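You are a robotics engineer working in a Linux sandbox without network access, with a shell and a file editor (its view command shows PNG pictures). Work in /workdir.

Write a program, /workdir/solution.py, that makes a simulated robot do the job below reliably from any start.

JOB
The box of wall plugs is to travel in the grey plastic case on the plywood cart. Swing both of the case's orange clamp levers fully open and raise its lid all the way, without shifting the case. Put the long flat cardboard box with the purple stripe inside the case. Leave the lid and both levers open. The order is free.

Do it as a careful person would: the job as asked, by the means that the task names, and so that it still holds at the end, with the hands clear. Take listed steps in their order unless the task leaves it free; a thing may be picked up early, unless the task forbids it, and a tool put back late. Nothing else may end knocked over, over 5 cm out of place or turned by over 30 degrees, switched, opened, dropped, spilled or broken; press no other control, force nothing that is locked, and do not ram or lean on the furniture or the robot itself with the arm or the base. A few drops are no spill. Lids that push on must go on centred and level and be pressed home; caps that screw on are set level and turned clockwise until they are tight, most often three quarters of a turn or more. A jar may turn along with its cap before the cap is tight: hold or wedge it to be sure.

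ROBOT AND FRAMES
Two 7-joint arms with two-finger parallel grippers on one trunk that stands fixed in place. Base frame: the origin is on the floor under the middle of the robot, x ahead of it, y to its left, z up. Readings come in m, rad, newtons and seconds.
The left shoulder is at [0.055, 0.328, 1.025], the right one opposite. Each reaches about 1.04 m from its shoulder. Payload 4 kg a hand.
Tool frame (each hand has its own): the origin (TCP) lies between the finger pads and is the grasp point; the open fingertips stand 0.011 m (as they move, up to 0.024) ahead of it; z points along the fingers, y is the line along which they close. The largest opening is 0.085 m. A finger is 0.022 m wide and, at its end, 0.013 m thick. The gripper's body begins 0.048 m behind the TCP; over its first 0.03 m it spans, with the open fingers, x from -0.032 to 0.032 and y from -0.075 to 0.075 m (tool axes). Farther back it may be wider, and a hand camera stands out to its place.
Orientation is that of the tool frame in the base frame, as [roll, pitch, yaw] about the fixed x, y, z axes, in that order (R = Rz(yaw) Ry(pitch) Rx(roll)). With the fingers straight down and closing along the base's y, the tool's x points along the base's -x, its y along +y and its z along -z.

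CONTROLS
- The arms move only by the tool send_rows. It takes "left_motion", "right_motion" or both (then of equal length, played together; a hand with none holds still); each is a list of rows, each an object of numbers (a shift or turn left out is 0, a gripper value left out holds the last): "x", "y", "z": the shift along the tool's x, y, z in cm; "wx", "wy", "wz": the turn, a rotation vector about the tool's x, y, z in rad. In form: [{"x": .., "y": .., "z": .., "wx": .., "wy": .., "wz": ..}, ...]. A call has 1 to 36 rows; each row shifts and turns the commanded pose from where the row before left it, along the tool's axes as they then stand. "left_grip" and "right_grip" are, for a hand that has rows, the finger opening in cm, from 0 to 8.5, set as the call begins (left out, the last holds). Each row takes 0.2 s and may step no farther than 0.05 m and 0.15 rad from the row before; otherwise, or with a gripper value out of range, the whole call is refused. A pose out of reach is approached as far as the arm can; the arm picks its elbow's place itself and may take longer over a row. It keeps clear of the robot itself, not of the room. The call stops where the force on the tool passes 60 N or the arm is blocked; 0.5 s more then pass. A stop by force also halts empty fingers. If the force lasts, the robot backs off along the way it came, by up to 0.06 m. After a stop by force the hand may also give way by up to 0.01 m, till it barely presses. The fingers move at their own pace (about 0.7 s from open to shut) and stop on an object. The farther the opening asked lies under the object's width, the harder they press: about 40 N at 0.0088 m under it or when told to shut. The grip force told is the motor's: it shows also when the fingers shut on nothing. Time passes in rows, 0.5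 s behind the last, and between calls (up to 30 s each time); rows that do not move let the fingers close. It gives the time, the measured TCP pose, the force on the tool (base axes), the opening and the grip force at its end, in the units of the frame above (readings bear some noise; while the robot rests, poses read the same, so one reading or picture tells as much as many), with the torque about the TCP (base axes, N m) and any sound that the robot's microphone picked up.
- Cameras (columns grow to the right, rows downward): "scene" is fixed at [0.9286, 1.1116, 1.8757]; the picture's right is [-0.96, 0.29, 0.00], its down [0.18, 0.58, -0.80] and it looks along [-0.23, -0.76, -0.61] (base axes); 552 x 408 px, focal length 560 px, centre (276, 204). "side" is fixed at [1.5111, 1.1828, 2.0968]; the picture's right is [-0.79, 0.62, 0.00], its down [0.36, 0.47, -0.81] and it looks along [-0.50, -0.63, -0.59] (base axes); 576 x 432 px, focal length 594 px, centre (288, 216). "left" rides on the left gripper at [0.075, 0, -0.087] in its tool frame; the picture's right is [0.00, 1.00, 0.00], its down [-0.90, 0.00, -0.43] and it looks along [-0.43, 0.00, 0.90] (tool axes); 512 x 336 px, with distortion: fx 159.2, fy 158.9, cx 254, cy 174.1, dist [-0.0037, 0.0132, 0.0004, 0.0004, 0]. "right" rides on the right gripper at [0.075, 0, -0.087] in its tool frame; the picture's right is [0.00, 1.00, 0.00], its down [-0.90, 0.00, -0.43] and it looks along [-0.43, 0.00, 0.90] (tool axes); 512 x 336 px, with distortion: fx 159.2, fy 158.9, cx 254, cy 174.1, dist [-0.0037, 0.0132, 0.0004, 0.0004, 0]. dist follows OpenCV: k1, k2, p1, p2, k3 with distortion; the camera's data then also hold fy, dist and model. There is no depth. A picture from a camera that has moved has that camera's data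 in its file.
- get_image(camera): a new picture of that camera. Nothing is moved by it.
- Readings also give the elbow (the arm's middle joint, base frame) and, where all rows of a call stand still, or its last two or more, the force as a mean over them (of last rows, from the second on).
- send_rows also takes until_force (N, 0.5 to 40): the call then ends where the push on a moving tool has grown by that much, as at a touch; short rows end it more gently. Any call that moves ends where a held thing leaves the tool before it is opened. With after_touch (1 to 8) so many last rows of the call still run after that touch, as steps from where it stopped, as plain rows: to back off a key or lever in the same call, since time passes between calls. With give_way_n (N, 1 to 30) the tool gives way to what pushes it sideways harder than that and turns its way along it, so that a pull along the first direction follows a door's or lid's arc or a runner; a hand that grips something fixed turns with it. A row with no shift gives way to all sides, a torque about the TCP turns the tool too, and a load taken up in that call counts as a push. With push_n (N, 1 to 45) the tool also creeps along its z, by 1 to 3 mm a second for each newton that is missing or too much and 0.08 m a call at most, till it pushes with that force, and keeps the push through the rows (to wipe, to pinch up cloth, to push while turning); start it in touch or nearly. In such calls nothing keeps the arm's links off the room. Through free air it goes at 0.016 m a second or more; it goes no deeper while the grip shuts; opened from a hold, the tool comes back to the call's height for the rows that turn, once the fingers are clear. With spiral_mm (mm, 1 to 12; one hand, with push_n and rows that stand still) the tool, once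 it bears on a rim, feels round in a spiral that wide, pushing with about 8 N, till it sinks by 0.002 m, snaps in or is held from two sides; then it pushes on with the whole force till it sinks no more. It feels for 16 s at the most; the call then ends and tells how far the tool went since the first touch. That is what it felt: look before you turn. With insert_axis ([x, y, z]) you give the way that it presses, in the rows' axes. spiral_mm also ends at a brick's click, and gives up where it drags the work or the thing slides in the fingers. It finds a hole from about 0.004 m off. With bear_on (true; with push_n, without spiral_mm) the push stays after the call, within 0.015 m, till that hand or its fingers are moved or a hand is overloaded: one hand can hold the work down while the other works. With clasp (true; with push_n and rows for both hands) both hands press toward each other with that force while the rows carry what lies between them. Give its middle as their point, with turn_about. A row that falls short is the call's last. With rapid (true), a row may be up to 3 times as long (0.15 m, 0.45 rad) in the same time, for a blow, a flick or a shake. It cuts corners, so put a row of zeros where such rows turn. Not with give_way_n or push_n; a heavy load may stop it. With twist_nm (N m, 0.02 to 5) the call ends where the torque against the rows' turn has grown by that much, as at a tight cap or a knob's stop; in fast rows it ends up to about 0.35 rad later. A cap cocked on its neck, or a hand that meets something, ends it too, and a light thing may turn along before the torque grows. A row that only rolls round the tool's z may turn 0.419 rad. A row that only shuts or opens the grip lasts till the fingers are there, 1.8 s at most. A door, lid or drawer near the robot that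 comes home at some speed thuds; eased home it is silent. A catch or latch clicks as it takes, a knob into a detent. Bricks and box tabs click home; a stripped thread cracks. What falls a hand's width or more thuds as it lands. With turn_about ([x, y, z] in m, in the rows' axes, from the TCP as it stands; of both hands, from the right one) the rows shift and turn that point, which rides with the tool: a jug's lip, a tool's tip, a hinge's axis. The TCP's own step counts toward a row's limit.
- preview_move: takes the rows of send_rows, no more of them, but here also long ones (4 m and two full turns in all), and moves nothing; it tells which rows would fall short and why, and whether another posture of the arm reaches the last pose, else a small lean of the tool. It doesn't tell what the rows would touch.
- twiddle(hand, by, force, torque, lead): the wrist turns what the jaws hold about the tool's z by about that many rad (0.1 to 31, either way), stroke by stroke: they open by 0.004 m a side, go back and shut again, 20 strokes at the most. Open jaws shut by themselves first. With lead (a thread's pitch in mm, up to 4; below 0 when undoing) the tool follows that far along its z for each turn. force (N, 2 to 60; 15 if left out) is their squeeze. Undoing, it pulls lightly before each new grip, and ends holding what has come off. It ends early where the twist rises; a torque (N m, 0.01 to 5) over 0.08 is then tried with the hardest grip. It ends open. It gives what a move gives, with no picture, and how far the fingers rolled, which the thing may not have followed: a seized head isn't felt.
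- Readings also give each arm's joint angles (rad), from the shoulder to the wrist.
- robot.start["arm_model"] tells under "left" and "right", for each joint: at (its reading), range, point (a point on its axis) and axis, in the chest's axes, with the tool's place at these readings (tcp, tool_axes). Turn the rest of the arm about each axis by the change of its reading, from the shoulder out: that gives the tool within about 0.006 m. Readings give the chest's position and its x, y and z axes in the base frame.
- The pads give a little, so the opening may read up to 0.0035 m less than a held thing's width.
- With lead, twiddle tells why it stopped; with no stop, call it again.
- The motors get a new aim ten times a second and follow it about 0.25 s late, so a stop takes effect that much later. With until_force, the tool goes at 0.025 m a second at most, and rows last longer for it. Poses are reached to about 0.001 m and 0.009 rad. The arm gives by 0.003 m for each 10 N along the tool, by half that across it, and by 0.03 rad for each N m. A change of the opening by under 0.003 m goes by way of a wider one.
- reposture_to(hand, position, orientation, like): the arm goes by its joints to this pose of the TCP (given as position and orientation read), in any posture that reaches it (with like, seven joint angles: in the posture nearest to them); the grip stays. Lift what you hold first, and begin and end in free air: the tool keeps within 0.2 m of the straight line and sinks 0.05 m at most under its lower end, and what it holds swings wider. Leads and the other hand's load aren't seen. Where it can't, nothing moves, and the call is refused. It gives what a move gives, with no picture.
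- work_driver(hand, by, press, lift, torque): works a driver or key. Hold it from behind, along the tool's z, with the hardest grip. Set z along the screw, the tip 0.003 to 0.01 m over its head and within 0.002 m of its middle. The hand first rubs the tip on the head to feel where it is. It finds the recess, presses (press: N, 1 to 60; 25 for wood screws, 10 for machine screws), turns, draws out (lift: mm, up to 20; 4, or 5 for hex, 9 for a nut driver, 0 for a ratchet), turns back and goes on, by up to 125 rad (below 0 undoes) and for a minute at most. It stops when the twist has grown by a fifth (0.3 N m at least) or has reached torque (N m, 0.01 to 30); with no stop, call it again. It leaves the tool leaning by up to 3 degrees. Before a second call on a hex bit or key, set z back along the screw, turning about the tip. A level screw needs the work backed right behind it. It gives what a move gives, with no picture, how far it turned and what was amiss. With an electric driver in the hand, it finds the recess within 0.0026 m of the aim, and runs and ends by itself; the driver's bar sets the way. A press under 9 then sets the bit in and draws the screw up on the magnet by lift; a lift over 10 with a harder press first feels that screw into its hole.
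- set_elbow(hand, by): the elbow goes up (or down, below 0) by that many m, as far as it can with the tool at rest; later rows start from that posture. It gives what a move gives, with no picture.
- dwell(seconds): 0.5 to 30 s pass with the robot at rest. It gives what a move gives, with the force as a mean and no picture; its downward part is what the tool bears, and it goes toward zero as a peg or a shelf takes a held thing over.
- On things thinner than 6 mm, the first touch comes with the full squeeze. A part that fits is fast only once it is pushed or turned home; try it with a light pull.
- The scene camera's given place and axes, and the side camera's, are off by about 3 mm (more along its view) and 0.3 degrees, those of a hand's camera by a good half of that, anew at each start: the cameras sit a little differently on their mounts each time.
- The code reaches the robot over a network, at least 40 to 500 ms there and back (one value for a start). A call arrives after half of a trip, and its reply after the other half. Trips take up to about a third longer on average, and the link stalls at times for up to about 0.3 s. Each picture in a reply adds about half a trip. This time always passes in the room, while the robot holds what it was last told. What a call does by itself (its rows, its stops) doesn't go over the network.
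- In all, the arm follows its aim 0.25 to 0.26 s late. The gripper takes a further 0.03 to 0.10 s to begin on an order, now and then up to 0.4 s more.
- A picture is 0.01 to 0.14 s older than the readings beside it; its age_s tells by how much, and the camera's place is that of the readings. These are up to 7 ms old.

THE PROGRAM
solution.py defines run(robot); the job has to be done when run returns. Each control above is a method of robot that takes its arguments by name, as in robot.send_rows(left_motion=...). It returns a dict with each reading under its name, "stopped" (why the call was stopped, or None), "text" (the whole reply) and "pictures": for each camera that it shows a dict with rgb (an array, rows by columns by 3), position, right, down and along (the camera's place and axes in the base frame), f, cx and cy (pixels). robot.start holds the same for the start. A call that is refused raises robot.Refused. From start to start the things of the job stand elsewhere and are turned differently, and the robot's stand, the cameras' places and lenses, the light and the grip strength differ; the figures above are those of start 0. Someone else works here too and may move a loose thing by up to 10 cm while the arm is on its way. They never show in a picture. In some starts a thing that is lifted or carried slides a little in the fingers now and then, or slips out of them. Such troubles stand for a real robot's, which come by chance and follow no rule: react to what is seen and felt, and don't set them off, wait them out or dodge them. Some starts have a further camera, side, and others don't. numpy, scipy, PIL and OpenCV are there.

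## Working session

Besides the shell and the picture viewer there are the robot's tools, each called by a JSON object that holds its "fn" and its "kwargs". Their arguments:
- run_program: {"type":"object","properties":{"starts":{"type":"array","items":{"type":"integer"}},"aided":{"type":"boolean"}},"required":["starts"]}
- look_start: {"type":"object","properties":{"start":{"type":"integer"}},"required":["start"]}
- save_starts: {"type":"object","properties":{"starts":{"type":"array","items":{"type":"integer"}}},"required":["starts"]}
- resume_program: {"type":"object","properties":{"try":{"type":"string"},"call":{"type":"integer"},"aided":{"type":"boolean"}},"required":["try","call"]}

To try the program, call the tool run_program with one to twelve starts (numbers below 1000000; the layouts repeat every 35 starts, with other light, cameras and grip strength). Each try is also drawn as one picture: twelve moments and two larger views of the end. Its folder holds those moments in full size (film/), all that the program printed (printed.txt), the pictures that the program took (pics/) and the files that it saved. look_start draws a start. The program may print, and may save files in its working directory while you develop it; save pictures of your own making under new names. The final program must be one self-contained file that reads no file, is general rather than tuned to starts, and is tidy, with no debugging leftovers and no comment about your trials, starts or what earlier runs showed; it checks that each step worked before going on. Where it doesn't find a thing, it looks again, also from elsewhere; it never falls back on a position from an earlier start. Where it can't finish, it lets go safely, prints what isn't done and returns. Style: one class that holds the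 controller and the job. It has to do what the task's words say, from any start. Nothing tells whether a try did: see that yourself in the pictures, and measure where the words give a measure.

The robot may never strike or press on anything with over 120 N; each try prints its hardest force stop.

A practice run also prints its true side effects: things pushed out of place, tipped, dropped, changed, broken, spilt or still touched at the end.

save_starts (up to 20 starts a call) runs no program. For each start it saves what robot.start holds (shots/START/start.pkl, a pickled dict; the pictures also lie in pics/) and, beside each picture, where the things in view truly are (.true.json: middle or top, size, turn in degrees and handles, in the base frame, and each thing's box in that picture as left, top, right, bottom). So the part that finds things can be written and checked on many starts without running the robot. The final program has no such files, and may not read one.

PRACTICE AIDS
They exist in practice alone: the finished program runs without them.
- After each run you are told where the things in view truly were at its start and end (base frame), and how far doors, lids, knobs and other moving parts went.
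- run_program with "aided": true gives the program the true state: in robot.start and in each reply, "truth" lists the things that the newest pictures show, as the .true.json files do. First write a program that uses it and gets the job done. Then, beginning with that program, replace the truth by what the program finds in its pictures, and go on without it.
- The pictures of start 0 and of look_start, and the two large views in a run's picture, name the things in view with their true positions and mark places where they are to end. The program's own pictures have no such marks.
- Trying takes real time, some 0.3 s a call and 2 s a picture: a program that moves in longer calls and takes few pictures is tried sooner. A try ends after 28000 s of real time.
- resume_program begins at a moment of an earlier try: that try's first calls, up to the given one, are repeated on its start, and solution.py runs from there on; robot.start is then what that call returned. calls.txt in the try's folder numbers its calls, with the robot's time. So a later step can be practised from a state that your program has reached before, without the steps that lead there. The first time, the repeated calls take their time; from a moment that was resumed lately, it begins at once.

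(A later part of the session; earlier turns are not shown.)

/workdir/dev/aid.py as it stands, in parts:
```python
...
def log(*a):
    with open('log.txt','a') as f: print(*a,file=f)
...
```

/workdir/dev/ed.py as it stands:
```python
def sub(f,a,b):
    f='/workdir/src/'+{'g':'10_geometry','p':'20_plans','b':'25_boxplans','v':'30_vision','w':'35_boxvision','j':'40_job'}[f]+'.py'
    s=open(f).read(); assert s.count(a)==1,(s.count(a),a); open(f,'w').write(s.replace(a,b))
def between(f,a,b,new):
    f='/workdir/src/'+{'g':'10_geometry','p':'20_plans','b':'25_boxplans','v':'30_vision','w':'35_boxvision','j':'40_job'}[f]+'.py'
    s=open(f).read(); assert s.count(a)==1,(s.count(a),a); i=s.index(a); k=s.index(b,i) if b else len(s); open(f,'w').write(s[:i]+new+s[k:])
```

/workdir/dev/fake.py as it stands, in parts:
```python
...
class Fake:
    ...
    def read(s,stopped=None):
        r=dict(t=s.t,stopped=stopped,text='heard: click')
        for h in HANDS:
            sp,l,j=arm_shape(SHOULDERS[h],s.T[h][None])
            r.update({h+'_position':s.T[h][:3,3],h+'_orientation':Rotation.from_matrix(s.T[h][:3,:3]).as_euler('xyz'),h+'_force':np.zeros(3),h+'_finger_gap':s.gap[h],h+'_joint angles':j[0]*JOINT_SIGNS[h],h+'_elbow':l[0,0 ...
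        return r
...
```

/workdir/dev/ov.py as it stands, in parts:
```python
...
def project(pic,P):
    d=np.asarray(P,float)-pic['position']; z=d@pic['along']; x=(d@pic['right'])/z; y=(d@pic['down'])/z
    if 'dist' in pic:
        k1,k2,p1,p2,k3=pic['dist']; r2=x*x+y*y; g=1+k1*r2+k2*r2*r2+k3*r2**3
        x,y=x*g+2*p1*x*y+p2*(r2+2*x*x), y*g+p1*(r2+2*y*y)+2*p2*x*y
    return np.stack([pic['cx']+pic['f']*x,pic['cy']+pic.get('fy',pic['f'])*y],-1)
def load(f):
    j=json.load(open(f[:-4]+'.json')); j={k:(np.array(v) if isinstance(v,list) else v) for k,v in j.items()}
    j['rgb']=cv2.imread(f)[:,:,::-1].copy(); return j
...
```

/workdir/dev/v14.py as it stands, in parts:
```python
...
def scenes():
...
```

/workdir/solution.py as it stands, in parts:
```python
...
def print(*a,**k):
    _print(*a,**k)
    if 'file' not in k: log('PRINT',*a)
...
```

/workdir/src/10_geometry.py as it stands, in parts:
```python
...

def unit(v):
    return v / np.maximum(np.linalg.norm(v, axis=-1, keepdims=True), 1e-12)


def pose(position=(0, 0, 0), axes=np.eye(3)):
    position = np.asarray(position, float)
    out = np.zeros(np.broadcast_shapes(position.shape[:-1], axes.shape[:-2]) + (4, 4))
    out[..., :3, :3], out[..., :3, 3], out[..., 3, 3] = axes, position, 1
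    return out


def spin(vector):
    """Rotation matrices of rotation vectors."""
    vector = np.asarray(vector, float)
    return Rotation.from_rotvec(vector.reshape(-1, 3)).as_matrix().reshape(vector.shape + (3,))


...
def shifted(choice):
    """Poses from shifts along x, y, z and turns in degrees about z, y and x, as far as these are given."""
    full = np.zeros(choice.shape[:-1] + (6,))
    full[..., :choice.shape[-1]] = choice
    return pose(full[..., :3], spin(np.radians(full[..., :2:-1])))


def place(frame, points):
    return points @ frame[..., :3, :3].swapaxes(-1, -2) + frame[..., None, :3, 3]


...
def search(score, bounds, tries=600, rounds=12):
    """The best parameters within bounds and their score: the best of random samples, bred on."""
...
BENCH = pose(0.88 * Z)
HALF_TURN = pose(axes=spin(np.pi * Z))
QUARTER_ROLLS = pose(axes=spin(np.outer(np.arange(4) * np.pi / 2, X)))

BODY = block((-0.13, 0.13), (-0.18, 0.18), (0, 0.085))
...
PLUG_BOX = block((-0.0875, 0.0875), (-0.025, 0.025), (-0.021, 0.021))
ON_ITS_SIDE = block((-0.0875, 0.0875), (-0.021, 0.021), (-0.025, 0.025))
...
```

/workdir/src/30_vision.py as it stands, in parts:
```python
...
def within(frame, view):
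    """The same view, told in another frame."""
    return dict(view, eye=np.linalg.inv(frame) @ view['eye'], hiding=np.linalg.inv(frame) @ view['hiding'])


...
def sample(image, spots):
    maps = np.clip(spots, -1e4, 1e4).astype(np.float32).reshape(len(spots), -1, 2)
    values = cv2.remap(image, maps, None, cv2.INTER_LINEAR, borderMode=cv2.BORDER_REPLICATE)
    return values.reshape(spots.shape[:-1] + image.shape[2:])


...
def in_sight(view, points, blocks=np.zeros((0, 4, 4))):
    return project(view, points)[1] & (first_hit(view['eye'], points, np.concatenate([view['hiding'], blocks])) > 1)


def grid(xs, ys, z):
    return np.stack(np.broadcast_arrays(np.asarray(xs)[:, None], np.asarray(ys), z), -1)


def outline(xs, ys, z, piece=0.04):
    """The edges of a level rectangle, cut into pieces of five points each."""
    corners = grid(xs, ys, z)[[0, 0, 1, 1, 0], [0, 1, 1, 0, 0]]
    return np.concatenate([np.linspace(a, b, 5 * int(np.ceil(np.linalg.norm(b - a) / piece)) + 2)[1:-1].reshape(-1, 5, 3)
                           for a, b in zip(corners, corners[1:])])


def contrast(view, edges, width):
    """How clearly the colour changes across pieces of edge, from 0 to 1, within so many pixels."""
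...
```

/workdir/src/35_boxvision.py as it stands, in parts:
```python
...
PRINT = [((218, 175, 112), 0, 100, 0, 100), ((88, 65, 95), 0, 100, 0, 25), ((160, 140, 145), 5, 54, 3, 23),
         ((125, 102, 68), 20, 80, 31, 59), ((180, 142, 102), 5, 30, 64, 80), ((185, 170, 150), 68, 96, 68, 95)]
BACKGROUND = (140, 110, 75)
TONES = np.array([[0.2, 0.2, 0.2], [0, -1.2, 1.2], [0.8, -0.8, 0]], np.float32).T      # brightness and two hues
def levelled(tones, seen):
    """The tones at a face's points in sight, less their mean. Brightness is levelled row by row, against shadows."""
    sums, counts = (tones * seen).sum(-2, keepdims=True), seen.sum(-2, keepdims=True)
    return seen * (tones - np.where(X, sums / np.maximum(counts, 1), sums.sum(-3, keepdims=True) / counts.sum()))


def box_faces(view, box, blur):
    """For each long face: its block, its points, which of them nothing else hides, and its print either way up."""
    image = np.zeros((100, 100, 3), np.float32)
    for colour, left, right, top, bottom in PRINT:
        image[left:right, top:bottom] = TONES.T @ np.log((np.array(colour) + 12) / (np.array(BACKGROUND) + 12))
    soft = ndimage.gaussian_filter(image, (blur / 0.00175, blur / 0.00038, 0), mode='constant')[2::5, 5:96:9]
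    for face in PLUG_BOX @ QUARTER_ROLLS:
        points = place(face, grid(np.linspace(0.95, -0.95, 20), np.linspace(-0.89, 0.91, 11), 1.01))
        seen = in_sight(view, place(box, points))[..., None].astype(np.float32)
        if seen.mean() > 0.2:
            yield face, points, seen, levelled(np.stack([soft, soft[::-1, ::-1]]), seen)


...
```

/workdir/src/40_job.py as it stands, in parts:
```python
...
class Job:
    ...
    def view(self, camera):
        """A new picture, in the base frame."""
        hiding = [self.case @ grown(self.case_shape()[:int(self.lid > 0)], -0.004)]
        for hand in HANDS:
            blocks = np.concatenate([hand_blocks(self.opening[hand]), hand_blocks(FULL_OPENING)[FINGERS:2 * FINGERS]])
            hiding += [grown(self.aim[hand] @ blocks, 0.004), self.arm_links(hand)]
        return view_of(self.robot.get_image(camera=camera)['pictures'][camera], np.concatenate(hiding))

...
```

```bash
cd /workdir; sed -n 1,95p src_old3/35_boxvision.py; cat dev/v15.py dev/lib.py dev/ed.py; ls runs | tail -70
```

```text
# What is printed on each long face of the box: mean colour, and extent in hundredths from the left and the top.
PRINT = [((218, 175, 112), 0, 100, 0, 100), ((88, 65, 95), 0, 100, 0, 25), ((160, 140, 145), 5, 54, 3, 23),
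         ((125, 102, 68), 20, 80, 31, 59), ((180, 142, 102), 5, 30, 64, 80), ((185, 170, 150), 68, 96, 68, 95)]
BACKGROUND = (140, 110, 75)
TONES = np.array([[0.2, 0.2, 0.2], [0, -1.2, 1.2], [0.8, -0.8, 0]], np.float32).T      # brightness and two hues


def levelled(tones, seen):
    """The tones at a face's points in sight, less their mean. Brightness is levelled row by row, against shadows."""
    sums, counts = (tones * seen).sum(-2, keepdims=True), seen.sum(-2, keepdims=True)
    return seen * (tones - np.where(X, sums / np.maximum(counts, 1), sums.sum(-3, keepdims=True) / counts.sum()))


def box_faces(view, box, shape, blur):
    """For each long face in sight: its points in the box's frame, which are seen, its print either way up, its weight."""
    image = np.zeros((100, 100, 3), np.float32)
    for colour, left, right, top, bottom in PRINT:
        image[left:right, top:bottom] = TONES.T @ np.log((np.array(colour) + 12) / (np.array(BACKGROUND) + 12))
    faces = []
    for roll in range(4):
        face = shape @ pose(axes=spin(roll * np.pi / 2 * X))
        points = place(face, grid(np.linspace(0.95, -0.95, 20), np.linspace(-0.89, 0.91, 11), 1.01))
        seen = in_sight(view, place(box, points))[..., None].astype(np.float32)
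        facing = unit(view['eye'][:3, 3] - box[:3, 3]) @ unit((box @ face)[:3, 2])
        if facing > 0.25 and seen.mean() > 0.2:
            soft = ndimage.gaussian_filter(image, (blur / 0.00175, blur / 0.00046 / facing, 0), mode='constant')[2::5, 5:96:9]
            faces.append((points, seen, levelled(np.stack([soft, soft[::-1, ::-1]]), seen), facing * seen.mean()))
    return faces


def fit_box(view, box, shape, reach, tries=600):
    """Moves the box till its print matches the picture. Gives the likeness and the pose.

    The reach is that of shifts along the box's x, y, z and along the line of sight, and of turns about its z, y, x.
    """
    value = 0
    for share, blur in ((1, 0.004), (0.25, 0.002)):
        sight = (box[:3, 3] - view['eye'][:3, 3]) @ box[:3, :3]
        pixel = np.linalg.norm(sight) / view['f']
        image = cv2.GaussianBlur(view['shades'], (0, 0), max(blur / pixel, 0.5)) @ TONES
        faces = box_faces(view, box, shape, np.hypot(blur, 0.7 * pixel))
        if not faces:
            return 0, box
        edges = outline(shape[0, 0] * np.array([-1, 1]), shape[1, 1] * np.array([-1, 1]), shape[2, 2], 0.02)
        edges = edges[in_sight(view, place(box, edges)).all(-1)]

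        def lay_out(choice):
            return box @ pose(choice[..., 3:4] * unit(sight)) @ shifted(np.delete(choice, 3, -1))

        def likeness(choice):
            total = 0
            for points, seen, prints, weight in faces:
                found = levelled(sample(image, project(view, place(lay_out(choice)[:, None], points))[0]), seen)[:, None]
                total += weight * (2 * (found * prints).sum((2, 3, 4)) / (found ** 2 + prints ** 2).sum((2, 3, 4))).max(1)
            return total / sum(face[3] for face in faces)

        def score(choice):
            if len(edges) < 4:
                return likeness(choice)
            moved = place(lay_out(choice)[:, None], edges)
            return likeness(choice) + 0.5 * contrast(view, moved, max(1.2, 0.6 * blur / pixel)).mean(-1)

        choice, _ = search(score, np.outer(reach, [-share, share]), tries, 16)
        value, box = likeness(choice[None])[0], lay_out(choice)
    return value, box


def spot_box(view):
    """Searches round purple patches for the box, lying flat or on its side. Gives the likeness, pose and shape."""
    level, eye = 0.13, view['eye'][:3, 3]
    points = grid(np.arange(0.2, 1.35, 0.004), np.arange(-0.8, 0.9, 0.004), level)
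    red, green, blue = np.moveaxis(sample(view['shades'], project(view, points)[0]), -1, 0)
    purple = (blue - green > 0.12) & (red - green > 0.04) & (blue - red > -0.12)
    purple[purple] = in_sight(view, points[purple])
    labels = ndimage.label(ndimage.binary_dilation(purple, iterations=3))[0] * purple
    sizes, best = np.bincount(labels.ravel())[1:], (0, pose(), PLUG_BOX)
    for label in np.argsort(-sizes)[:3]:
        if sizes[label] < 15 or best[0] > 0.75:
            break
        patch = points[labels == label + 1]
        along = np.linalg.eigh(np.cov(patch[:, :2].T))[1][:, 1]
        guess = pose(patch.mean(0), spin(np.arctan2(along[1], along[0]) * Z))
        depth = 0.12 / abs(unit(patch.mean(0) - eye)[2])
        for shape in (PLUG_BOX, ON_ITS_SIDE):
            value, box = fit_box(view, guess, shape, [0.06, 0.045, 0, depth, 14], 2000)
            value, box = fit_box(view, box, shape, [0.01, 0.005, 0, 0.25 * depth, 4], 200)
            if value > best[0] + 0.02:
                best = value, box, shape
    return best


def slide_between(before, now, shape):
    """How a held box has slid between the pads, from two views of that hand's camera, the first in the box's frame.
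import sys; sys.path.insert(0,'/workdir/dev')
from v14 import *
rows=[]
for fs in scenes():
    if not any(fs[0].split('start')[1].startswith(k) for k in sys.argv[1:]): continue
    row=[]
    for f in fs[:1]+fs[-2:]:
        d,j,v=load(f); t=load(fs[-1])[0]['truth']['wall plug box']; c=project(v,np.array([t['centre']]))[0][0]
        im=cv2.getRectSubPix(d['pic']['rgb'],(200,160),(float(c[0]),float(c[1]))); row.append(cv2.resize(im,None,fx=1.6,fy=1.6,interpolation=cv2.INTER_CUBIC))
    rows.append(np.hstack(row))
cv2.imwrite('/workdir/view/drops.png',np.vstack(rows)[...,::-1])
import os; os.environ['OMP_NUM_THREADS']='1'; os.environ['OPENBLAS_NUM_THREADS']='1'
import glob
for f in sorted(glob.glob('/workdir/src/[0-9]*.py')): exec(compile(open(f).read(),f,'exec'))
exec(open('/workdir/dev/common.py').read())
exec('def true_case'+open('/workdir/dev/aid.py').read().split('def true_case')[1].split('class Spy')[0])
class Stub:
    def __init__(s,d): s.d=d
    def get_image(s,camera): return dict(pictures={camera:s.d['pic']})
def load(f):
    d=pickle.load(open(f,'rb')); j=Job.__new__(Job); j.__dict__.update(d['job']); j.readings=d['readings']; j.robot=Stub(d)
    return d,j,j.view(d['camera'])
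def draw(im,v,blk,col,sc):
    P=place(blk,CUBE)
    for a in range(8):
        for b in(1,2,4):
            if not a&b:
                q=(project(v,np.linspace(P[a],P[a|b],8))[0]+.5)*sc-.5; cv2.polylines(im,[np.round(q*8).astype(np.int32)],False,col,1,cv2.LINE_AA,3)
def big(d,sc): return cv2.resize(d['pic']['rgb'][...,::-1],None,fx=sc,fy=sc,interpolation=cv2.INTER_CUBIC)
def sub(f,a,b):
    f='/workdir/src/'+{'g':'10_geometry','p':'20_plans','b':'25_boxplans','v':'30_vision','w':'35_boxvision','j':'40_job'}[f]+'.py'
    s=open(f).read(); assert s.count(a)==1,(s.count(a),a); open(f,'w').write(s.replace(a,b))
def between(f,a,b,new):
    f='/workdir/src/'+{'g':'10_geometry','p':'20_plans','b':'25_boxplans','v':'30_vision','w':'35_boxvision','j':'40_job'}[f]+'.py'
    s=open(f).read(); assert s.count(a)==1,(s.count(a),a); i=s.index(a); k=s.index(b,i) if b else len(s); open(f,'w').write(s[:i]+new+s[k:])
019_start27
019_start28
019_start3
020_start23
020_start25
020_start28
020_start5
021_start25
022_start25
022_start36
022_start37
022_start39
022_start41
022_start42
022_start43
022_start44
022_start45
022_start46
022_start47
022_start48
023_start49
023_start50
023_start51
023_start52
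023_start53
023_start54
023_start55
023_start56
023_start59
023_start61
023_start62
023_start64
024_start35
024_start38
024_start40
024_start57
024_start58
024_start60
024_start63
024_start65
024_start66
024_start67
024_start68
024_start69
025_start65
026_start65
027_start65
028_start100
028_start101
028_start70
028_start72
028_start75
028_start79
028_start86
028_start88
028_start93
028_start97
029_start0
030_start1
030_start10
030_start11
030_start13
030_start14
030_start15
030_start18
030_start2
030_start3
030_start4
030_start6
030_start7
```

```bash
cd /workdir; cp dev/fallback_024.py solution.py; cat > dev/v16.py <<'EOF'
import sys; sys.path.insert(0,'/workdir/dev')
from v14 import *
for fs in scenes():
    t=load(fs[-1])[0]['truth']['wall plug box']
    h=t['foot_top_z'][1]-t['foot_top_z'][0]; tl=np.radians(t['tilt'])
    best=None
    for p in np.radians(np.arange(0,90,0.25)):
        c=np.cos(tl)/np.cos(p)
        if abs(c)>1.0005: continue
        r=np.arccos(np.clip(c,-1,1)); hh=0.175*np.sin(p)+np.cos(p)*(0.05*abs(np.sin(r))+0.042*abs(np.cos(r)))
        if best is None or abs(hh-h)<best[0]: best=(abs(hh-h),np.degrees(p),np.degrees(r))
    print(fs[0].split('start')[1][:6],np.round(t['centre'],3),'tilt',t['tilt'],'h %.3f'%h,'pitch %.0f roll %.0f'%best[1:])
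EOF
python3 dev/v16.py
```

```text
1/p02_ [0.86  0.407 1.026] tilt 0 h 0.042 pitch 0 roll 0
1/p07_ [0.835 0.419 1.02 ] tilt 7 h 0.063 pitch 7 roll 0
1/p12_ [0.765 0.378 1.022] tilt 17 h 0.092 pitch 15 roll 9
2/p02_ [0.896 0.443 1.026] tilt 0 h 0.042 pitch 0 roll 0
2/p07_ [0.835 0.43  1.024] tilt 9 h 0.070 pitch 9 roll 2
2/p12_ [0.778 0.451 1.017] tilt 14 h 0.084 pitch 12 roll 6
3/p02_ [0.896 0.372 1.026] tilt 0 h 0.042 pitch 0 roll 0
3/p07_ [0.84  0.385 1.024] tilt 9 h 0.069 pitch 8 roll 5
3/p12_ [0.789 0.197 0.907] tilt 0 h 0.042 pitch 0 roll 0
4/p02_ [0.896 0.443 1.026] tilt 0 h 0.042 pitch 0 roll 0
4/p07_ [0.87  0.464 1.021] tilt 7 h 0.065 pitch 7 roll 2
4/p12_ [0.826 0.258 0.947] tilt 35 h 0.134 pitch 29 roll 21
6/p02_ [0.931 0.407 1.026] tilt 0 h 0.042 pitch 0 roll 0
6/p07_ [0.874 0.422 1.024] tilt 9 h 0.069 pitch 8 roll 5
6/p12_ [0.808 0.44  1.016] tilt 12 h 0.077 pitch 10 roll 7
7/p02_ [0.931 0.337 1.026] tilt 0 h 0.042 pitch 0 roll 0
7/p07_ [0.877 0.36  1.023] tilt 9 h 0.069 pitch 8 roll 5
7/p12_ [0.836 0.105 0.907] tilt 176 h 0.053 pitch 3 roll 177
7/p17_ [0.208 0.573 1.376] tilt 173 h 0.064 pitch 7 roll 178
10/p02 [0.896 0.372 1.026] tilt 0 h 0.042 pitch 0 roll 0
10/p07 [0.859 0.323 1.021] tilt 7 h 0.064 pitch 7 roll 2
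10/p12 [0.808 0.212 0.906] tilt 4 h 0.053 pitch 3 roll 3
11/p02 [0.931 0.407 1.026] tilt 0 h 0.042 pitch 0 roll 0
11/p07 [0.89  0.424 1.022] tilt 8 h 0.065 pitch 6 roll 5
11/p12 [0.772 0.218 0.905] tilt 90 h 0.050 pitch 0 roll 90
13/p02 [0.86  0.407 1.026] tilt 0 h 0.042 pitch 0 roll 0
13/p07 [0.81  0.408 1.023] tilt 8 h 0.067 pitch 8 roll 2
13/p12 [0.819 0.232 0.905] tilt 171 h 0.049 pitch 0 roll 171
14/p02 [0.896 0.372 1.026] tilt 0 h 0.042 pitch 0 roll 0
14/p07 [0.849 0.352 1.022] tilt 8 h 0.066 pitch 8 roll 0
14/p12 [0.838 0.359 1.025] tilt 95 h 0.106 pitch 18 roll 95
15/p02 [0.896 0.443 1.026] tilt 0 h 0.042 pitch 0 roll 0
15/p07 [0.847 0.441 1.022] tilt 8 h 0.067 pitch 8 roll 2
15/p12 [0.762 0.484 1.012] tilt 14 h 0.078 pitch 9 roll 11
18/p02 [0.896 0.372 1.026] tilt 0 h 0.042 pitch 0 roll 0
18/p07 [0.859 0.34  1.021] tilt 7 h 0.064 pitch 7 roll 2
18/p12 [0.839 0.331 1.023] tilt 9 h 0.068 pitch 7 roll 5
```

{"fn": "run_program", "kwargs": {"starts": [110,111,112]}}

```text
start 110: the program ran to its end; ended at 213 s after 75 calls; force stops 0; side effects: none; picture: runs/031_start110/film.png
truly, at the start (base frame, m): wiring case first catch middle [0.9, -0.149, 0.959], turned to 0.0 degrees (shut 0.0, open 80.0); wiring case second catch middle [0.754, 0.01, 0.959], turned to 0.0 degrees (shut 0.0, open 80.0); wiring case lid middle [0.726, -0.162, 0.978], turned to -0.0 degrees (shut 0.0, open 105.0); wall plug box middle [0.896, 0.372, 1.026], turned 175.0 degrees; cover cap bag middle [0.559, 0.345, 0.974]; hinge pack middle [0.546, 0.338, 0.921], turned -139.0 degrees; fittings carton middle [0.59, 0.286, 0.929], turned -139.0 degrees; lid middle [0.694, 0.281, 1.08], turned -135.0 degrees; shelf pin bag middle [0.578, 0.189, 0.901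]; hand wipe tub middle [0.694, 0.281, 0.982], turned -135.0 degrees; wiring case middle [0.725, -0.163, 0.922], turned 133.0 degrees; spirit level middle [0.612, 0.619, 0.914], turned -132.0 degrees; wall plug middle [0.707, 0.509, 0.885], turned -85.0 degrees
truly, at the end (base frame, m): wiring case first catch middle [0.917, -0.133, 0.939], turned to 80.0 degrees (shut 0.0, open 80.0); wiring case second catch middle [0.771, 0.026, 0.939], turned to 80.0 degrees (shut 0.0, open 80.0); wiring case lid middle [0.601, -0.277, 1.106], turned to 105.0 degrees (shut 0.0, open 105.0); wall plug box middle [0.728, -0.245, 0.906], turned 135.0 degrees; wiring case top [0.725, -0.163, 0.885], turned 133.0 degrees; lid middle [0.694, 0.281, 1.08], turned -135.0 degrees; cover cap bag middle [0.559, 0.345, 0.974]; hand wipe tub middle [0.694, 0.281, 0.982], turned -135.0 degrees; hinge pack middle [0.546, 0.338, 0.921], turned -139.0 degrees; fittings carton middle [0.59, 0.286, 0.929], turned -139.0 degrees
truly, parts that move: wiring case first catch turns from 0 (shut) to 80 (open) degrees: 0 at the start, 0 to 80 on the way, 80 at the end; wiring case second catch turns from 0 (shut) to 80 (open) degrees: 0 at the start, 0 to 80 on the way, 80 at the end; wiring case lid turns from 0 (shut) to 105 (open) degrees: -0 at the start, -0 to 105 on the way, 105 at the end; sander switch slides from 0 (shut) to 14 (open) mm: 0 at the start, 0 to 0 on the way, 0 at the end; drill driver chuck turns from 0 (shut) to 360 (open) degrees: -0 at the start, -0 to -0 on the way, -0 at the end; sander battery release key turns from 0 (shut) to 12 (open) degrees: -0 at the start, -0 to -0 on the way, -0 at the end
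The box is in the case; the lid and both levers are open.

start 111: the program ran to its end; ended at 235 s after 74 calls; force stops 0; side effects: none; picture: runs/031_start111/film.png
truly, at the start (base frame, m): wiring case first catch middle [0.81, 0.113, 0.959], turned to 0.0 degrees (shut 0.0, open 80.0); wiring case second catch middle [0.675, -0.056, 0.959], turned to 0.0 degrees (shut 0.0, open 80.0); wiring case lid middle [0.85, -0.057, 0.978], turned to -0.0 degrees (shut 0.0, open 105.0); wall plug box middle [0.931, 0.407, 1.026], turned 175.0 degrees; cover cap bag middle [0.595, 0.38, 0.974]; hinge pack middle [0.581, 0.373, 0.921], turned -139.0 degrees; fittings carton middle [0.626, 0.322, 0.929], turned -139.0 degrees; shelf pin bag middle [0.613, 0.224, 0.901]; lid middle [0.73, 0.317, 1.08], turned -135.0 degrees; hand wipe tub middle [0.73, 0.317, 0.982], turned -135.0 degrees
truly, at the end (base frame, m): wiring case first catch middle [0.792, 0.128, 0.939], turned to 79.9 degrees (shut 0.0, open 80.0); wiring case second catch middle [0.657, -0.041, 0.939], turned to 80.0 degrees (shut 0.0, open 80.0); wiring case lid middle [0.982, -0.162, 1.106], turned to 105.0 degrees (shut 0.0, open 105.0); wall plug box middle [0.939, 0.009, 0.906], turned 166.0 degrees; wiring case top [0.851, -0.057, 0.885], turned -129.0 degrees; lid middle [0.73, 0.317, 1.08], turned -135.0 degrees; cover cap bag middle [0.595, 0.38, 0.974]; hinge pack middle [0.581, 0.373, 0.921], turned -139.0 degrees; hand wipe tub middle [0.73, 0.317, 0.982], turned -135.0 degrees; fittings carton middle [0.626, 0.322, 0.929], turned -139.0 degrees
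truly, parts that move: wiring case first catch turns from 0 (shut) to 80 (open) degrees: 0 at the start, 0 to 79.9 on the way, 79.9 at the end; wiring case second catch turns from 0 (shut) to 80 (open) degrees: 0 at the start, 0 to 80 on the way, 80 at the end; wiring case lid turns from 0 (shut) to 105 (open) degrees: -0 at the start, -0 to 105 on the way, 105 at the end; sander switch slides from 0 (shut) to 14 (open) mm: 0 at the start, 0 to 0 on the way, 0 at the end; cart front first drawer slides from 0 (shut) to 400 (open) mm: 0 at the start, 0 to 0 on the way, 0 at the end; drill driver chuck turns from 0 (shut) to 360 (open) degrees: -0 at the start, -0 to -0 on the way, -0 at the end; sander battery release key turns from 0 (shut) to 12 (open) degrees: -0 at the start, -0 to -0 on the way, -0 at the end
The box is in the case; the lid and both levers are open.

start 112: the program ran to its end; ended at 262 s after 74 calls; force stops 0; side effects: none; picture: runs/031_start112/film.png
truly, at the start (base frame, m): wiring case first catch middle [0.571, -0.142, 0.959], turned to 0.0 degrees (shut 0.0, open 80.0); wiring case second catch middle [0.699, -0.317, 0.959], turned to 0.0 degrees (shut 0.0, open 80.0); wiring case lid middle [0.745, -0.148, 0.978], turned to -0.0 degrees (shut 0.0, open 105.0); wall plug box middle [0.931, 0.337, 1.026], turned 175.0 degrees; cover cap bag middle [0.595, 0.309, 0.974]; hinge pack middle [0.581, 0.302, 0.921], turned -139.0 degrees; fittings carton middle [0.626, 0.251, 0.929], turned -139.0 degrees; lid middle [0.73, 0.246, 1.08], turned -135.0 degrees; shelf pin bag middle [0.613, 0.153, 0.901]; hand wipe tub middle [0.73, 0.246, 0.982], turned -135.0 degrees; spirit level middle [0.647, 0.583,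 0.914], turned -132.0 degrees
truly, at the end (base frame, m): wiring case first catch middle [0.552, -0.156, 0.939], turned to 80.0 degrees (shut 0.0, open 80.0); wiring case second catch middle [0.68, -0.331, 0.939], turned to 80.0 degrees (shut 0.0, open 80.0); wiring case lid middle [0.882, -0.048, 1.106], turned to 105.0 degrees (shut 0.0, open 105.0); wall plug box middle [0.722, -0.075, 0.906], turned -170.0 degrees; wiring case top [0.746, -0.148, 0.885], turned -54.0 degrees; lid middle [0.73, 0.246, 1.08], turned -135.0 degrees; cover cap bag middle [0.595, 0.309, 0.974]; hinge pack middle [0.581, 0.302, 0.921], turned -139.0 degrees; hand wipe tub middle [0.73, 0.246, 0.982], turned -135.0 degrees; fittings carton middle [0.626, 0.251, 0.929], turned -139.0 degrees
truly, parts that move: wiring case first catch turns from 0 (shut) to 80 (open) degrees: 0 at the start, 0 to 80 on the way, 80 at the end; wiring case second catch turns from 0 (shut) to 80 (open) degrees: 0 at the start, 0 to 80 on the way, 80 at the end; wiring case lid turns from 0 (shut) to 105 (open) degrees: -0 at the start, -0 to 105 on the way, 105 at the end; sander switch slides from 0 (shut) to 14 (open) mm: 0 at the start, 0 to 0 on the way, 0 at the end; sander battery release key turns from 0 (shut) to 12 (open) degrees: -0 at the start, -0 to -0 on the way, -0 at the end; drill driver chuck turns from 0 (shut) to 360 (open) degrees: -0 at the start, -0 to -0 on the way, -0 at the end
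The box is in the case; the lid and both levers are open.
```

```bash
cd /workdir; rm -rf src_old4; cp -r src src_old4; cat > /tmp/e.py <<'EOF'
exec(open('/workdir/dev/ed.py').read())
between('w','def box_faces(view, box, blur):','def slide_between',
'''def box_faces(view, box, shape, blur):
    """For each long face in sight: its points, which of them are seen, its print either way up, and its weight."""
    image = np.zeros((100, 100, 3), np.float32)
    for colour, left, right, top, bottom in PRINT:
        image[left:right, top:bottom] = TONES.T @ np.log((np.array(colour) + 12) / (np.array(BACKGROUND) + 12))
    for face in shape @ pose(axes=spin(np.outer([0, -1, 1], np.pi / 2 * X))):
        points = place(face, grid(np.linspace(0.95, -0.95, 20), np.linspace(-0.89, 0.91, 11), 1.01))
        seen = in_sight(view, place(box, points))[..., None].astype(np.float32)
        facing = unit(view['eye'][:3, 3] - box[:3, 3]) @ unit((box @ face)[:3, 2])
        if facing > 0.25 and seen.mean() > 0.2:
            widths = blur / 0.00175, blur / 0.00046 / facing, 0
            soft = ndimage.gaussian_filter(image, widths, mode='constant')[2::5, 5:96:9]
            yield points, seen, levelled(np.stack([soft, soft[::-1, ::-1]]), seen), facing * seen.mean()


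def box_gauge(view, box, shape, blur):
    """A function that tells, for poses near the box's, how well each face's print matches, and the score of all."""
    pixel = np.linalg.norm(box[:3, 3] - view['eye'][:3, 3]) / view['f']
    image = cv2.GaussianBlur(view['shades'], (0, 0), max(blur / pixel, 0.5)) @ TONES
    faces = list(box_faces(view, box, shape, np.hypot(blur, 0.7 * pixel)))
    edges = outline(*np.outer(np.diag(shape)[:2], [-1, 1]), shape[2, 2], 0.02)
    edges = edges[in_sight(view, place(box, edges)).all(-1)]

    def gauge(boxes):
        likeness = np.zeros(len(boxes))
        for points, seen, prints, weight in faces:
            found = levelled(sample(image, project(view, place(boxes[:, None], points))[0]), seen)[:, None]
            match = 2 * (found * prints).sum((2, 3, 4)) / (found ** 2 + prints ** 2).sum((2, 3, 4))
            likeness += match.max(1) * weight / sum(face[3] for face in faces)
        if len(edges) < 4:
            return likeness, likeness
        sharpness = contrast(view, place(boxes[:, None], edges), max(1.2, 0.6 * blur / pixel)).mean(-1)
        return likeness, likeness + 0.5 * sharpness

    return gauge


def fit_box(views, box, shape, reach, tries=600, blurs=(0.004, 0.002)):
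    """Moves the box till its print and outline match the pictures. Gives the likeness and the pose.

    The reach is that of shifts along the first line of sight and the box's x, y, z, and of turns about its z and y.
    """
    for stage, blur in enumerate(blurs):
        gauges = [box_gauge(view, box, shape, blur) for view in views]
        sight = unit(box[:3, 3] - views[0]['eye'][:3, 3])

        def lay_out(choice):
            return pose(choice[:, :1] * sight) @ box @ shifted(choice[:, 1:])

        choice, _ = search(lambda choice: sum(gauge(lay_out(choice))[1] for gauge in gauges),
                           np.outer(reach, [-1, 1]) / 3.5 ** stage, tries, 16)
        box = lay_out(choice[None])[0]
    return np.mean([gauge(box[None])[0] for gauge in gauges]), box


def spot_box(view):
    """Searches round the purple patches in a view of the bench for the box. Gives the likeness and the pose."""
    points = grid(np.arange(0.2, 1.35, 0.004), np.arange(-0.8, 0.9, 0.004), 0.11)
    red, green, blue = np.moveaxis(sample(view['shades'], project(view, points)[0]), -1, 0)
    purple = (blue - green > 0.12) & (red - green > 0.04) & (blue - red > -0.12)
    purple[purple] = in_sight(view, points[purple])
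    labels = ndimage.label(ndimage.binary_dilation(purple, iterations=3))[0] * purple
    sizes, best = np.bincount(labels.ravel())[1:], (0, pose())
    for label in np.argsort(-sizes)[:3]:
        if sizes[label] >= 15 and best[0] < 0.75:
            patch = points[labels == label + 1]
            along = np.linalg.eigh(np.cov(patch[:, :2].T))[1][:, 1]
            guess = pose(patch.mean(0), spin(np.arctan2(along[1], along[0]) * Z))
            depth = 0.09 / abs(unit(patch.mean(0) - view['eye'][:3, 3])[2])
            best = max(best, fit_box([view], guess, PLUG_BOX, [depth, 0.06, 0.045, 0, 14, 12], 3000), key=first)
    return best


def measure_box(views):
    """The likeness, the pose and the shape of the box, flat or on its side, from two views of the bench."""
    likeness, guess = max((spot_box(view) for view in views), key=first)
    if likeness < 0.45:
        return likeness, guess, PLUG_BOX
    guess = fit_box(views, guess, PLUG_BOX, [0.06, 0.015, 0.015, 0.015, 10, 20], 2000, (0.006, 0.003))[1]
    return max(((*fit_box(views, guess, shape, [0.008, 0.005, 0.005, 0.005, 3, 6], 400, (0.003, 0.002)), shape)
                for shape in (PLUG_BOX, ON_ITS_SIDE)), key=first)


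''')
sub('g','''QUARTER_ROLLS = pose(axes=spin(np.outer(np.arange(4) * np.pi / 2, X)))
''','')
sub('g','''def unit(v):''','''def first(items):
    return items[0]


def unit(v):''')
EOF
python3 /tmp/e.py; grep -n "first\b" src/*.py | head -30
cat > dev/v14.py <<'EOF'
exec(open('/workdir/dev/lib.py').read())
import sys,time
from multiprocessing import Pool
def scenes():
    out=[]
    for run in sorted(glob.glob('/workdir/runs/030_*'),key=lambda d:int(d.split('start')[-1])):
        L=[l.split() for l in open(run+'/log.txt') if l.startswith('  pic') and 'shots' in l]
        cur=[]
        for p in L:
            cur.append(run+'/p%02d_%s.pkl'%(int(p[1]),p[2]))
            if sum('left' in c[-10:] or 'right' in c[-10:] for c in cur)==2: out.append(cur); cur=[]
    return out
def tpitch(t):
    h=t['foot_top_z'][1]-t['foot_top_z'][0]; tl=np.radians(t['tilt']); best=None
    for p in np.radians(np.arange(0,90,0.25)):
        c=np.cos(tl)/np.cos(p)
        if abs(c)>1.0005: continue
        r=np.arccos(np.clip(c,-1,1)); hh=0.175*np.sin(p)+np.cos(p)*(0.05*abs(np.sin(r))+0.042*abs(np.cos(r)))
        if best is None or abs(hh-h)<best[0]: best=(abs(hh-h),np.degrees(p),np.degrees(r))
    return best[1:]
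def err(B,t):
    e=1000*(B[:3,3]+0.88*Z-t['centre']); yaw=(np.degrees(np.arctan2(B[1,0],B[0,0]))-t['yaw']+90)%180-90
    return '%3.0f %3.0f %3.0f y%3.0f p%3.0f'%(*e,yaw,np.degrees(np.arcsin(abs(B[2,0])))-tpitch(t)[0])
def one(fs):
    V=[within(BENCH,load(f)[2]) for f in fs]; t=load(fs[-1])[0]['truth']['wall plug box']
    s='%-6s z%.2f p%2d r%3d |'%(fs[0].split('start')[1][:6],t['centre'][2],*tpitch(t))
    for v in V[:1]+V[-2:-1]:
        l,B=spot_box(v); s+=' %.2f %s |'%(l,err(B,t))
    t0=time.time(); l,B,sh=measure_box(V[-2:]); s+=' %.2f %s %s %.0fs'%(l,err(B,t),'flat' if sh[1,1]>0.023 else 'SIDE',time.time()-t0)
    return s
if __name__=='__main__':
    with Pool(2) as p: print('\n'.join(p.map(one,scenes(),1)))
EOF
time python3 dev/v14.py
```

```text
src/10_geometry.py:20:def first(items):
src/10_geometry.py:126:    first = np.where(enter.max(-1) <= leave.min(-1), enter.max(-1), np.inf)
src/10_geometry.py:127:    first, normal = first.reshape(first.shape[:-2] + (-1,)), normal.reshape(first.shape[:-2] + (-1, 3))
src/10_geometry.py:128:    return first.min(-1), np.take_along_axis(normal, first.argmin(-1)[..., None, None], -2)[..., 0, :]
src/10_geometry.py:212:FINGERS = 4                 # the first blocks of the hand are the two pads and their backs
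src/20_plans.py:49:        first = (top[0, :3, 3] + choice[:, 3:] * Y - lowest) * [1, 1, 0] + (top[0, 2, 3] + depth[:, None]) * Z
src/20_plans.py:50:        free, _ = travel(pose(first + 0.05 * X)[:, None] @ tips, (pose(0.002 * X) @ LID)[None], -X)
src/20_plans.py:51:        first[:, 0] += np.maximum(0.05 - free, 0)
src/20_plans.py:52:        held = place(top, np.clip(first + lowest - top[0, :3, 3], -0.005, 0.005) * X).swapaxes(0, 1)
src/20_plans.py:53:        over = first[:, None] + held - held[:, :1] + 0.02 * Z
src/20_plans.py:146:        first, last = (arm_shape(shoulder, end[:, None])[2] for end in ends)
src/20_plans.py:147:        for joints in (first, last):
src/20_plans.py:150:        joints = first + (last - first) * shares
src/30_vision.py:38:    """At what share of the way from the eye to each point it first meets one of the blocks (inf: never)."""
src/35_boxvision.py:56:    The reach is that of shifts along the first line of sight and the box's x, y, z, and of turns about its z and y.
src/35_boxvision.py:85:            best = max(best, fit_box([view], guess, PLUG_BOX, [depth, 0.06, 0.045, 0, 14, 12], 3000), key=first)
src/35_boxvision.py:91:    likeness, guess = max((spot_box(view) for view in views), key=first)
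src/35_boxvision.py:96:                for shape in (PLUG_BOX, ON_ITS_SIDE)), key=first)
src/35_boxvision.py:100:    """How a held box has slid between the pads, from two views of that hand's camera, the first in the box's frame.
src/35_boxvision.py:108:        first, second = (cv2.GaussianBlur(grey, (0, 0), blur) - cv2.GaussianBlur(grey, (0, 0), 2 * blur)
src/35_boxvision.py:110:        known = unit(np.tanh(10 * sample(first, project(before, points[None])[0])[0]))
src/40_job.py:124:        """Brings the hand to the first pose of a task, in a posture that gets through all of it."""
src/40_job.py:338:        """Grips gently: as for the box's wider side first, and only then as for its narrower one."""
1/p02_ z1.03 p 0 r  0 | 0.93   0  15 -13 y  2 p  2 | 0.96   2   2   4 y  1 p  1 | 0.90   1   3   3 y  0 p  0 flat 8s
1/p07_ z1.02 p 7 r  0 | 0.93  -1   1  -4 y  2 p  1 | 0.97   5   4  -1 y  1 p -0 | 0.95   1   2   4 y  0 p -2 flat 6s
1/p12_ z1.02 p14 r  8 | 0.75   6 206 -146 y  4 p  1 | 0.77   2   3   1 y  1 p -1 | 0.84   0   1   5 y  1 p -0 flat 6s
2/p02_ z1.03 p 0 r  0 | 0.90  -6  12  -8 y  3 p  3 | 0.96   0   2   1 y  0 p  2 | 0.96   1   2  -2 y -0 p  0 flat 6s
2/p07_ z1.02 p 8 r  2 | 0.91  -6   3   1 y  4 p  4 | 0.96   2   2  -2 y  0 p  0 | 0.94   2   2  -3 y -0 p  0 flat 8s
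2/p12_ z1.02 p12 r  6 | 0.71  -8 152 -125 y 30 p  3 | 0.81   9  12 -12 y  1 p -2 | 0.88   2   4  -1 y -0 p  1 flat 7s
3/p02_ z1.03 p 0 r  0 | 0.90   3  -2  -4 y  2 p  1 | 0.98   0   0   1 y -0 p  0 | 0.97  -1  -0   3 y -0 p  1 flat 6s
3/p07_ z1.02 p 7 r  4 | 0.89  -0  -6  -0 y  3 p  3 | 0.98   0   0   1 y  0 p  1 | 0.93  -1  -0   1 y  0 p  2 flat 7s
3/p12_ z0.91 p 0 r  0 | 0.89   6   1 -11 y -0 p  0 | 0.94   3   1  -6 y -0 p  3 | 0.83   1  -1  -0 y -0 p  1 flat 7s
4/p02_ z1.03 p 0 r  0 | 0.93   6   8  -3 y  2 p  1 | 0.95   1  -1  -3 y  1 p  1 | 0.95   1  -1  -3 y  0 p  0 flat 8s
4/p07_ z1.02 p 6 r  1 | 0.93  15  27 -20 y  5 p  4 | 0.96   2  -2  -2 y  3 p  4 | 0.96   2  -1  -4 y  1 p  0 flat 7s
4/p12_ z0.95 p28 r 21 | 0.89  41  61 -70 y-17 p-13 | 0.93  18   4 -71 y -4 p-13 | 0.95   1   0  -4 y  1 p  7 flat 6s
6/p02_ z1.03 p 0 r  0 | 0.79  -7  -7 -22 y -2 p  6 | 0.92   2   3  -6 y -0 p  2 | 0.94   1   2  -1 y  0 p  0 flat 8s
6/p07_ z1.02 p 7 r  4 | 0.81  -1  -0  -5 y  0 p -0 | 0.92  -1   1   3 y  1 p  2 | 0.93  -2   2   1 y  0 p  1 flat 7s
6/p12_ z1.02 p10 r  6 | 0.84  -0  -1  -4 y  1 p  2 | 0.94   2   2   1 y  2 p -1 | 0.95   2   2  -0 y  1 p  1 flat 8s
7/p02_ z1.03 p 0 r  0 | 0.94  -0  16 -14 y  3 p  3 | 0.97  -0  -1  -1 y -0 p  0 | 0.97   1  -1  -2 y -0 p  0 flat 7s
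7/p07_ z1.02 p 7 r  4 | 0.95   1   2   1 y  5 p  5 | 0.98  -0  -1  -1 y  0 p  2 | 0.93   0  -1  -1 y  0 p  2 flat 6s
7/p12_ z0.91 p 2 r177 | 0.00 -836 -105 -27 y -6 p -3 | 0.00 -836 -105 -27 y -6 p -3 | 0.00 -836 -105 -27 y -6 p -3 flat 0s
7/p17_ z1.38 p 6 r178 | 0.00 -208 -573 -496 y-50 p -7 | 0.00 -208 -573 -496 y-50 p -7 | 0.00 -208 -573 -496 y-50 p -7 flat 0s
10/p02 z1.03 p 0 r  0 | 0.90   6   1   4 y  0 p  1 | 0.94   4   4  -7 y -0 p  2 | 0.95   2   2  -3 y  0 p  0 flat 7s
10/p07 z1.02 p 6 r  1 | 0.87   9   3   8 y  2 p -3 | 0.92   7   3 -10 y  1 p  2 | 0.90   2   1  -5 y  0 p -0 flat 8s
10/p12 z0.91 p 2 r  2 | 0.89   1   0   2 y  4 p  5 | 0.96   3   2  -5 y  0 p  2 | 0.84   4   2  -6 y -0 p  1 flat 7s
11/p02 z1.03 p 0 r  0 | 0.93  -9 -14 -12 y -3 p  3 | 0.95   1   1  -4 y  1 p  2 | 0.96   1   1  -4 y  0 p  1 flat 7s
11/p07 z1.02 p 6 r  5 | 0.92  -8 -12 -11 y -3 p  6 | 0.97   3   2 -11 y  1 p -0 | 0.97   1   0  -5 y  1 p  2 flat 6s
11/p12 z0.91 p 0 r 90 | 0.00 -772 -218 -25 y-44 p  0 | 0.88  11  13 -33 y  1 p  4 | 0.60   0   0  -6 y  0 p  1 SIDE 5s
13/p02 z1.03 p 0 r  0 | 0.93  -9  20 -24 y  2 p  3 | 0.97   2  -1   5 y  1 p  1 | 0.90   3  -1   4 y  0 p  0 flat 7s
13/p07 z1.02 p 7 r  1 | 0.90  -9  17 -18 y  1 p  2 | 0.95   3   3  -1 y -0 p -3 | 0.96   1   1   7 y -0 p -0 flat 6s
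13/p12 z0.91 p 0 r170 | 0.00 -819 -232 -25 y 21 p  0 | 0.00 -819 -232 -25 y 21 p  0 | 0.00 -819 -232 -25 y 21 p  0 flat 0s
14/p02 z1.03 p 0 r  0 | 0.88  -5  15 -12 y  4 p  3 | 0.96   3   2  -1 y  0 p  0 | 0.96   1   1   0 y  0 p  1 flat 7s
14/p07 z1.02 p 8 r  0 | 0.90  -4  22 -17 y -5 p -4 | 0.95   4   3  -6 y -0 p -2 | 0.96   2   1   0 y  0 p -0 flat 7s
14/p12 z1.02 p18 r 95 | 0.00 -838 -359 -145 y 20 p-18 | 0.73  88  27 -152 y -6 p-15 | 0.85   3   1  -4 y  1 p  1 SIDE 7s
15/p02 z1.03 p 0 r  0 | 0.91  -2  -1  10 y  2 p  2 | 0.96   3   3  -6 y -0 p  2 | 0.96   1   1  -0 y  1 p  0 flat 7s
15/p07 z1.02 p 7 r  1 | 0.87  22  24 -18 y -0 p -0 | 0.96   4   3  -5 y -0 p -1 | 0.89   2   2  -1 y  0 p -0 flat 8s
15/p12 z1.01 p 9 r 10 | 0.74  62  93 -73 y  6 p  4 | 0.94   1   6  -5 y -1 p -1 | 0.95   0   5  -3 y -0 p -2 flat 6s
18/p02 z1.03 p 0 r  0 | 0.91   7  10  -6 y  5 p  2 | 0.95  -1   2   2 y  1 p  1 | 0.96  -2   2   3 y  0 p  0 flat 6s
18/p07 z1.02 p 6 r  1 | 0.87   8  -6   3 y  1 p  1 | 0.97   1   2  -2 y  1 p -1 | 0.95  -1  -0   2 y  0 p -1 flat 5s
18/p12 z1.02 p 7 r  5 | 0.90   4  19 -12 y  4 p  4 | 0.97  -1   2   2 y -0 p  2 | 0.94  -1   2   1 y -0 p  2 flat 7s
real	2m51.240s
user	5m23.072s
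sys	0m2.394s
```

```bash
cd /workdir; grep -h "grip<close_on_box" runs/02[238]_*/log.txt | grep -o "g[0-9]*/[0-9]*N" | sort | uniq -c | sort -k2 | awk '{printf "%s×%s  ",$1,$2}'; echo; grep -h "> plan_offer" runs/02[238]_*/log.txt | awk '{printf "%s ",$3}'; echo;  grep -h "> plan_grasp" runs/02[238]_*/log.txt | awk '{printf "%s ",$3}'; echo; grep -h "> plan_look" runs/02[238]_*/log.txt | awk '{print $3}' | sort -n | awk '{a[NR]=$1} END{for(i=1;i<=12;i++) printf "%s ",a[i]; print "...",a[int(NR/10)],a[int(NR/2)],a[NR],NR}'; cat dev/sum2.py; cat dev/lg2.sh
```

```text
1×g47/11N  1×g47/12N  1×g47/16N  1×g48/12N  2×g48/13N  1×g48/4N  2×g49/10N  2×g49/12N  1×g49/13N  2×g49/14N  2×g49/15N  5×g49/16N  4×g49/17N  2×g49/18N  3×g49/19N  1×g49/20N  1×g49/22N  3×g49/23N  2×g49/24N  1×g50/13N  1×g50/14N  1×g50/17N  1×g50/18N  1×g52/18N  1×g52/23N  1×g53/25N  1×g54/20N  1×g55/24N  
-1.0 -134.1 -1.0 -137.6 -1.1 -167.0 -1.0 -168.8 -0.9 -160.7 -0.9 -127.1 -1.1 -132.2 -1.0 -132.2 -0.9 -131.9 -1.0 -163.4 -1.0 -137.0 -1.0 -139.0 -0.9 -131.9 -0.9 -169.2 -1.0 -129.3 -0.8 -129.7 -1.0 -133.5 -0.9 -130.3 -0.9 -127.1 -1.0 -127.3 -1.0 -140.4 -0.8 -131.8 -1.0 -131.9 -1.1 -133.0 -1.0 -133.1 -40.3 -259.0 -40.2 -254.0 -45.1 -246.6 -31.0 -284.6 -29.3 -280.3 -31.1 -274.6 -0.8 -160.1 -1.5 -156.8 -0.9 -132.3 -1.0 -167.8 -61.6 -61.7 -64.3 -59.8 -0.9 -132.9 -1.3 -84.5 -1.0 -131.0 -1.5 -95.7 -1.0 -127.5 -1.5 -83.9 -0.9 -132.2 -1.6 -15.4 -1.8 -15.1 -1.8 -15.9 -1.9 -15.2 -2.0 -16.1 -1.7 -17.7 -1.8 -21.0 -1.5 -22.5 -1.4 -22.8 -1.0 -161.1 -0.9 -133.9 -3.0 -177.4 -2.9 -178.7 -2.4 -176.1 -2.5 -187.9 -3.3 -195.3 -2.1 -184.0 -2.3 -187.0 -1.2 -191.1 -2.3 -185.2 
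-11.9 -0.5 -0.5 -0.7 -8.5 -0.5 -1.0 -1.2 -2.4 -2.0 -24.2 -0.5 -0.7 -1.7 -1.7 -2.5 -10.0 -0.7 -0.4 -5.0 -0.5 -0.4 -1.1 -1.4 -2.2 -7.5 -0.8 -0.8 -1.6 -1.0 -2.3 -2.2 -0.8 -6.4 -0.5 -0.5 -3.8 -5.8 -5.5 -1.2 -1.9 -47.0 -5.0 -47.0 -5.0 -51.8 -5.0 -35.0 -4.4 -35.5 -4.4 -38.2 -5.4 -3.7 -0.3 -3.9 -0.5 -0.5 -1.1 -7.9 -0.4 -0.3 -77.7 -0.1 -66.8 -8.4 -2.2 -2.4 -1.9 -2.1 -2.6 -3.8 -2.8 -1.6 -1.6 -1.7 -1.7 -1.8 -1.9 -1.7 -1.7 -1.4 -1.4 -5.8 -0.3 -0.3 -5.0 -4.5 -4.8 -6.8 -4.8 -6.7 -4.5 -5.6 -4.5 -6.4 -4.5 -7.1 -4.5 -5.9 -4.5 -6.1 -4.5 -3.1 -4.0 -6.5 -4.5 
-16.3 -9.3 -5.8 -3.4 -3.1 -2.9 -2.5 -2.5 -2.2 -2.2 -2.0 -1.9 ... -0.7 -0.2 0.8 840
import sys,re,glob
for d in sorted(glob.glob(f'/workdir/runs/{sys.argv[1]}_start*'),key=lambda d:int(d.split('start')[-1])):
    L=open(d+'/log.txt').read().split('\n')
    sl=[re.search(r'slide_between (\S+) \[(\S+) \S+ (\S+)\|\S+ (\S+)',l).groups() for l in L if '> slide_between' in l]
    g=[re.search(r' g(\d+/\d+)N',l).group(1) for l in L if 'grip<close_on' in l]
    F=[]
    for l in L:
        m=re.search(r' F \[([^\]]*)\]',l)
        if m: F.append((sum(float(v)**2 for v in m.group(1).split())**.5,l.split()[2].split('<')[0]))
    ih=[l.split('inhand')[1].split(']')[0].strip(' [') for l in L if 'inhand' in l and 'set_down' in l]
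    C=[re.search(r'C\[([^\]]*)\]',l).group(1) for l in L if ' C[' in l]
    tr=lambda n:[l.split()[2] for l in L if '> '+n in l]
    print(d.split('start')[-1],'grip',g,'slide',' '.join('%s(%.0f,%.0f,%.0f)'%(a,float(b),float(c),float(e)) for a,b,c,e in sl),'ih',ih,'maxF %.1f %s'%max(F),'C',C[-1:],'arms',min([int(a) for l in L if 'hand_over' not in l and 'rest<go' not in l for a in re.findall(r' arms(-?\d+)',l)] or [999]),min([int(a) for l in L for a in re.findall(r' arms(-?\d+)',l)] or [999]))
    if len(sys.argv)>2: print('     edges',*tr('fit_edges'),'| box',*tr('spot_box'),*tr('fit_box'),'| plans',*tr('plan_drag'),*tr('plan_push'),*tr('plan_hook'),*tr('plan_place'),'| lack',max(int(l.split()[3]) for l in L if '> plan_way' in l))
    for l in L:
        if ('PRINT' in l and 'The box is in' not in l) or 'REFUSED' in l or 'OTHER_F' in l or 'DROP' in l or re.search('heard: (?!click)',l) or '  preview' in l: print('       !',l[:230])
#!/bin/bash
# dev/lg2.sh RUN from-pattern to-pattern
cut -c1-260 /workdir/runs/$1/log.txt | sed -n "/$2/,/${3:-ZZZ}/p" | grep -v -e plan_way -e plan_look -e '^  pic' | sed -e 's/ el[0-9]* sp[-0-9]*//' -e 's/<[a-z_]*<[a-z_]* / /' -e 's/<[a-z_]* / /' -e 's/ stopped in row.*/ STOP/' -e 's/\[0\.[89][0-9]*, 0\.[34][0-9]*, 1\.026\] 175.0 0//' -e 's/\[80.0, [0-9.]*, 105.0\]//'
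```

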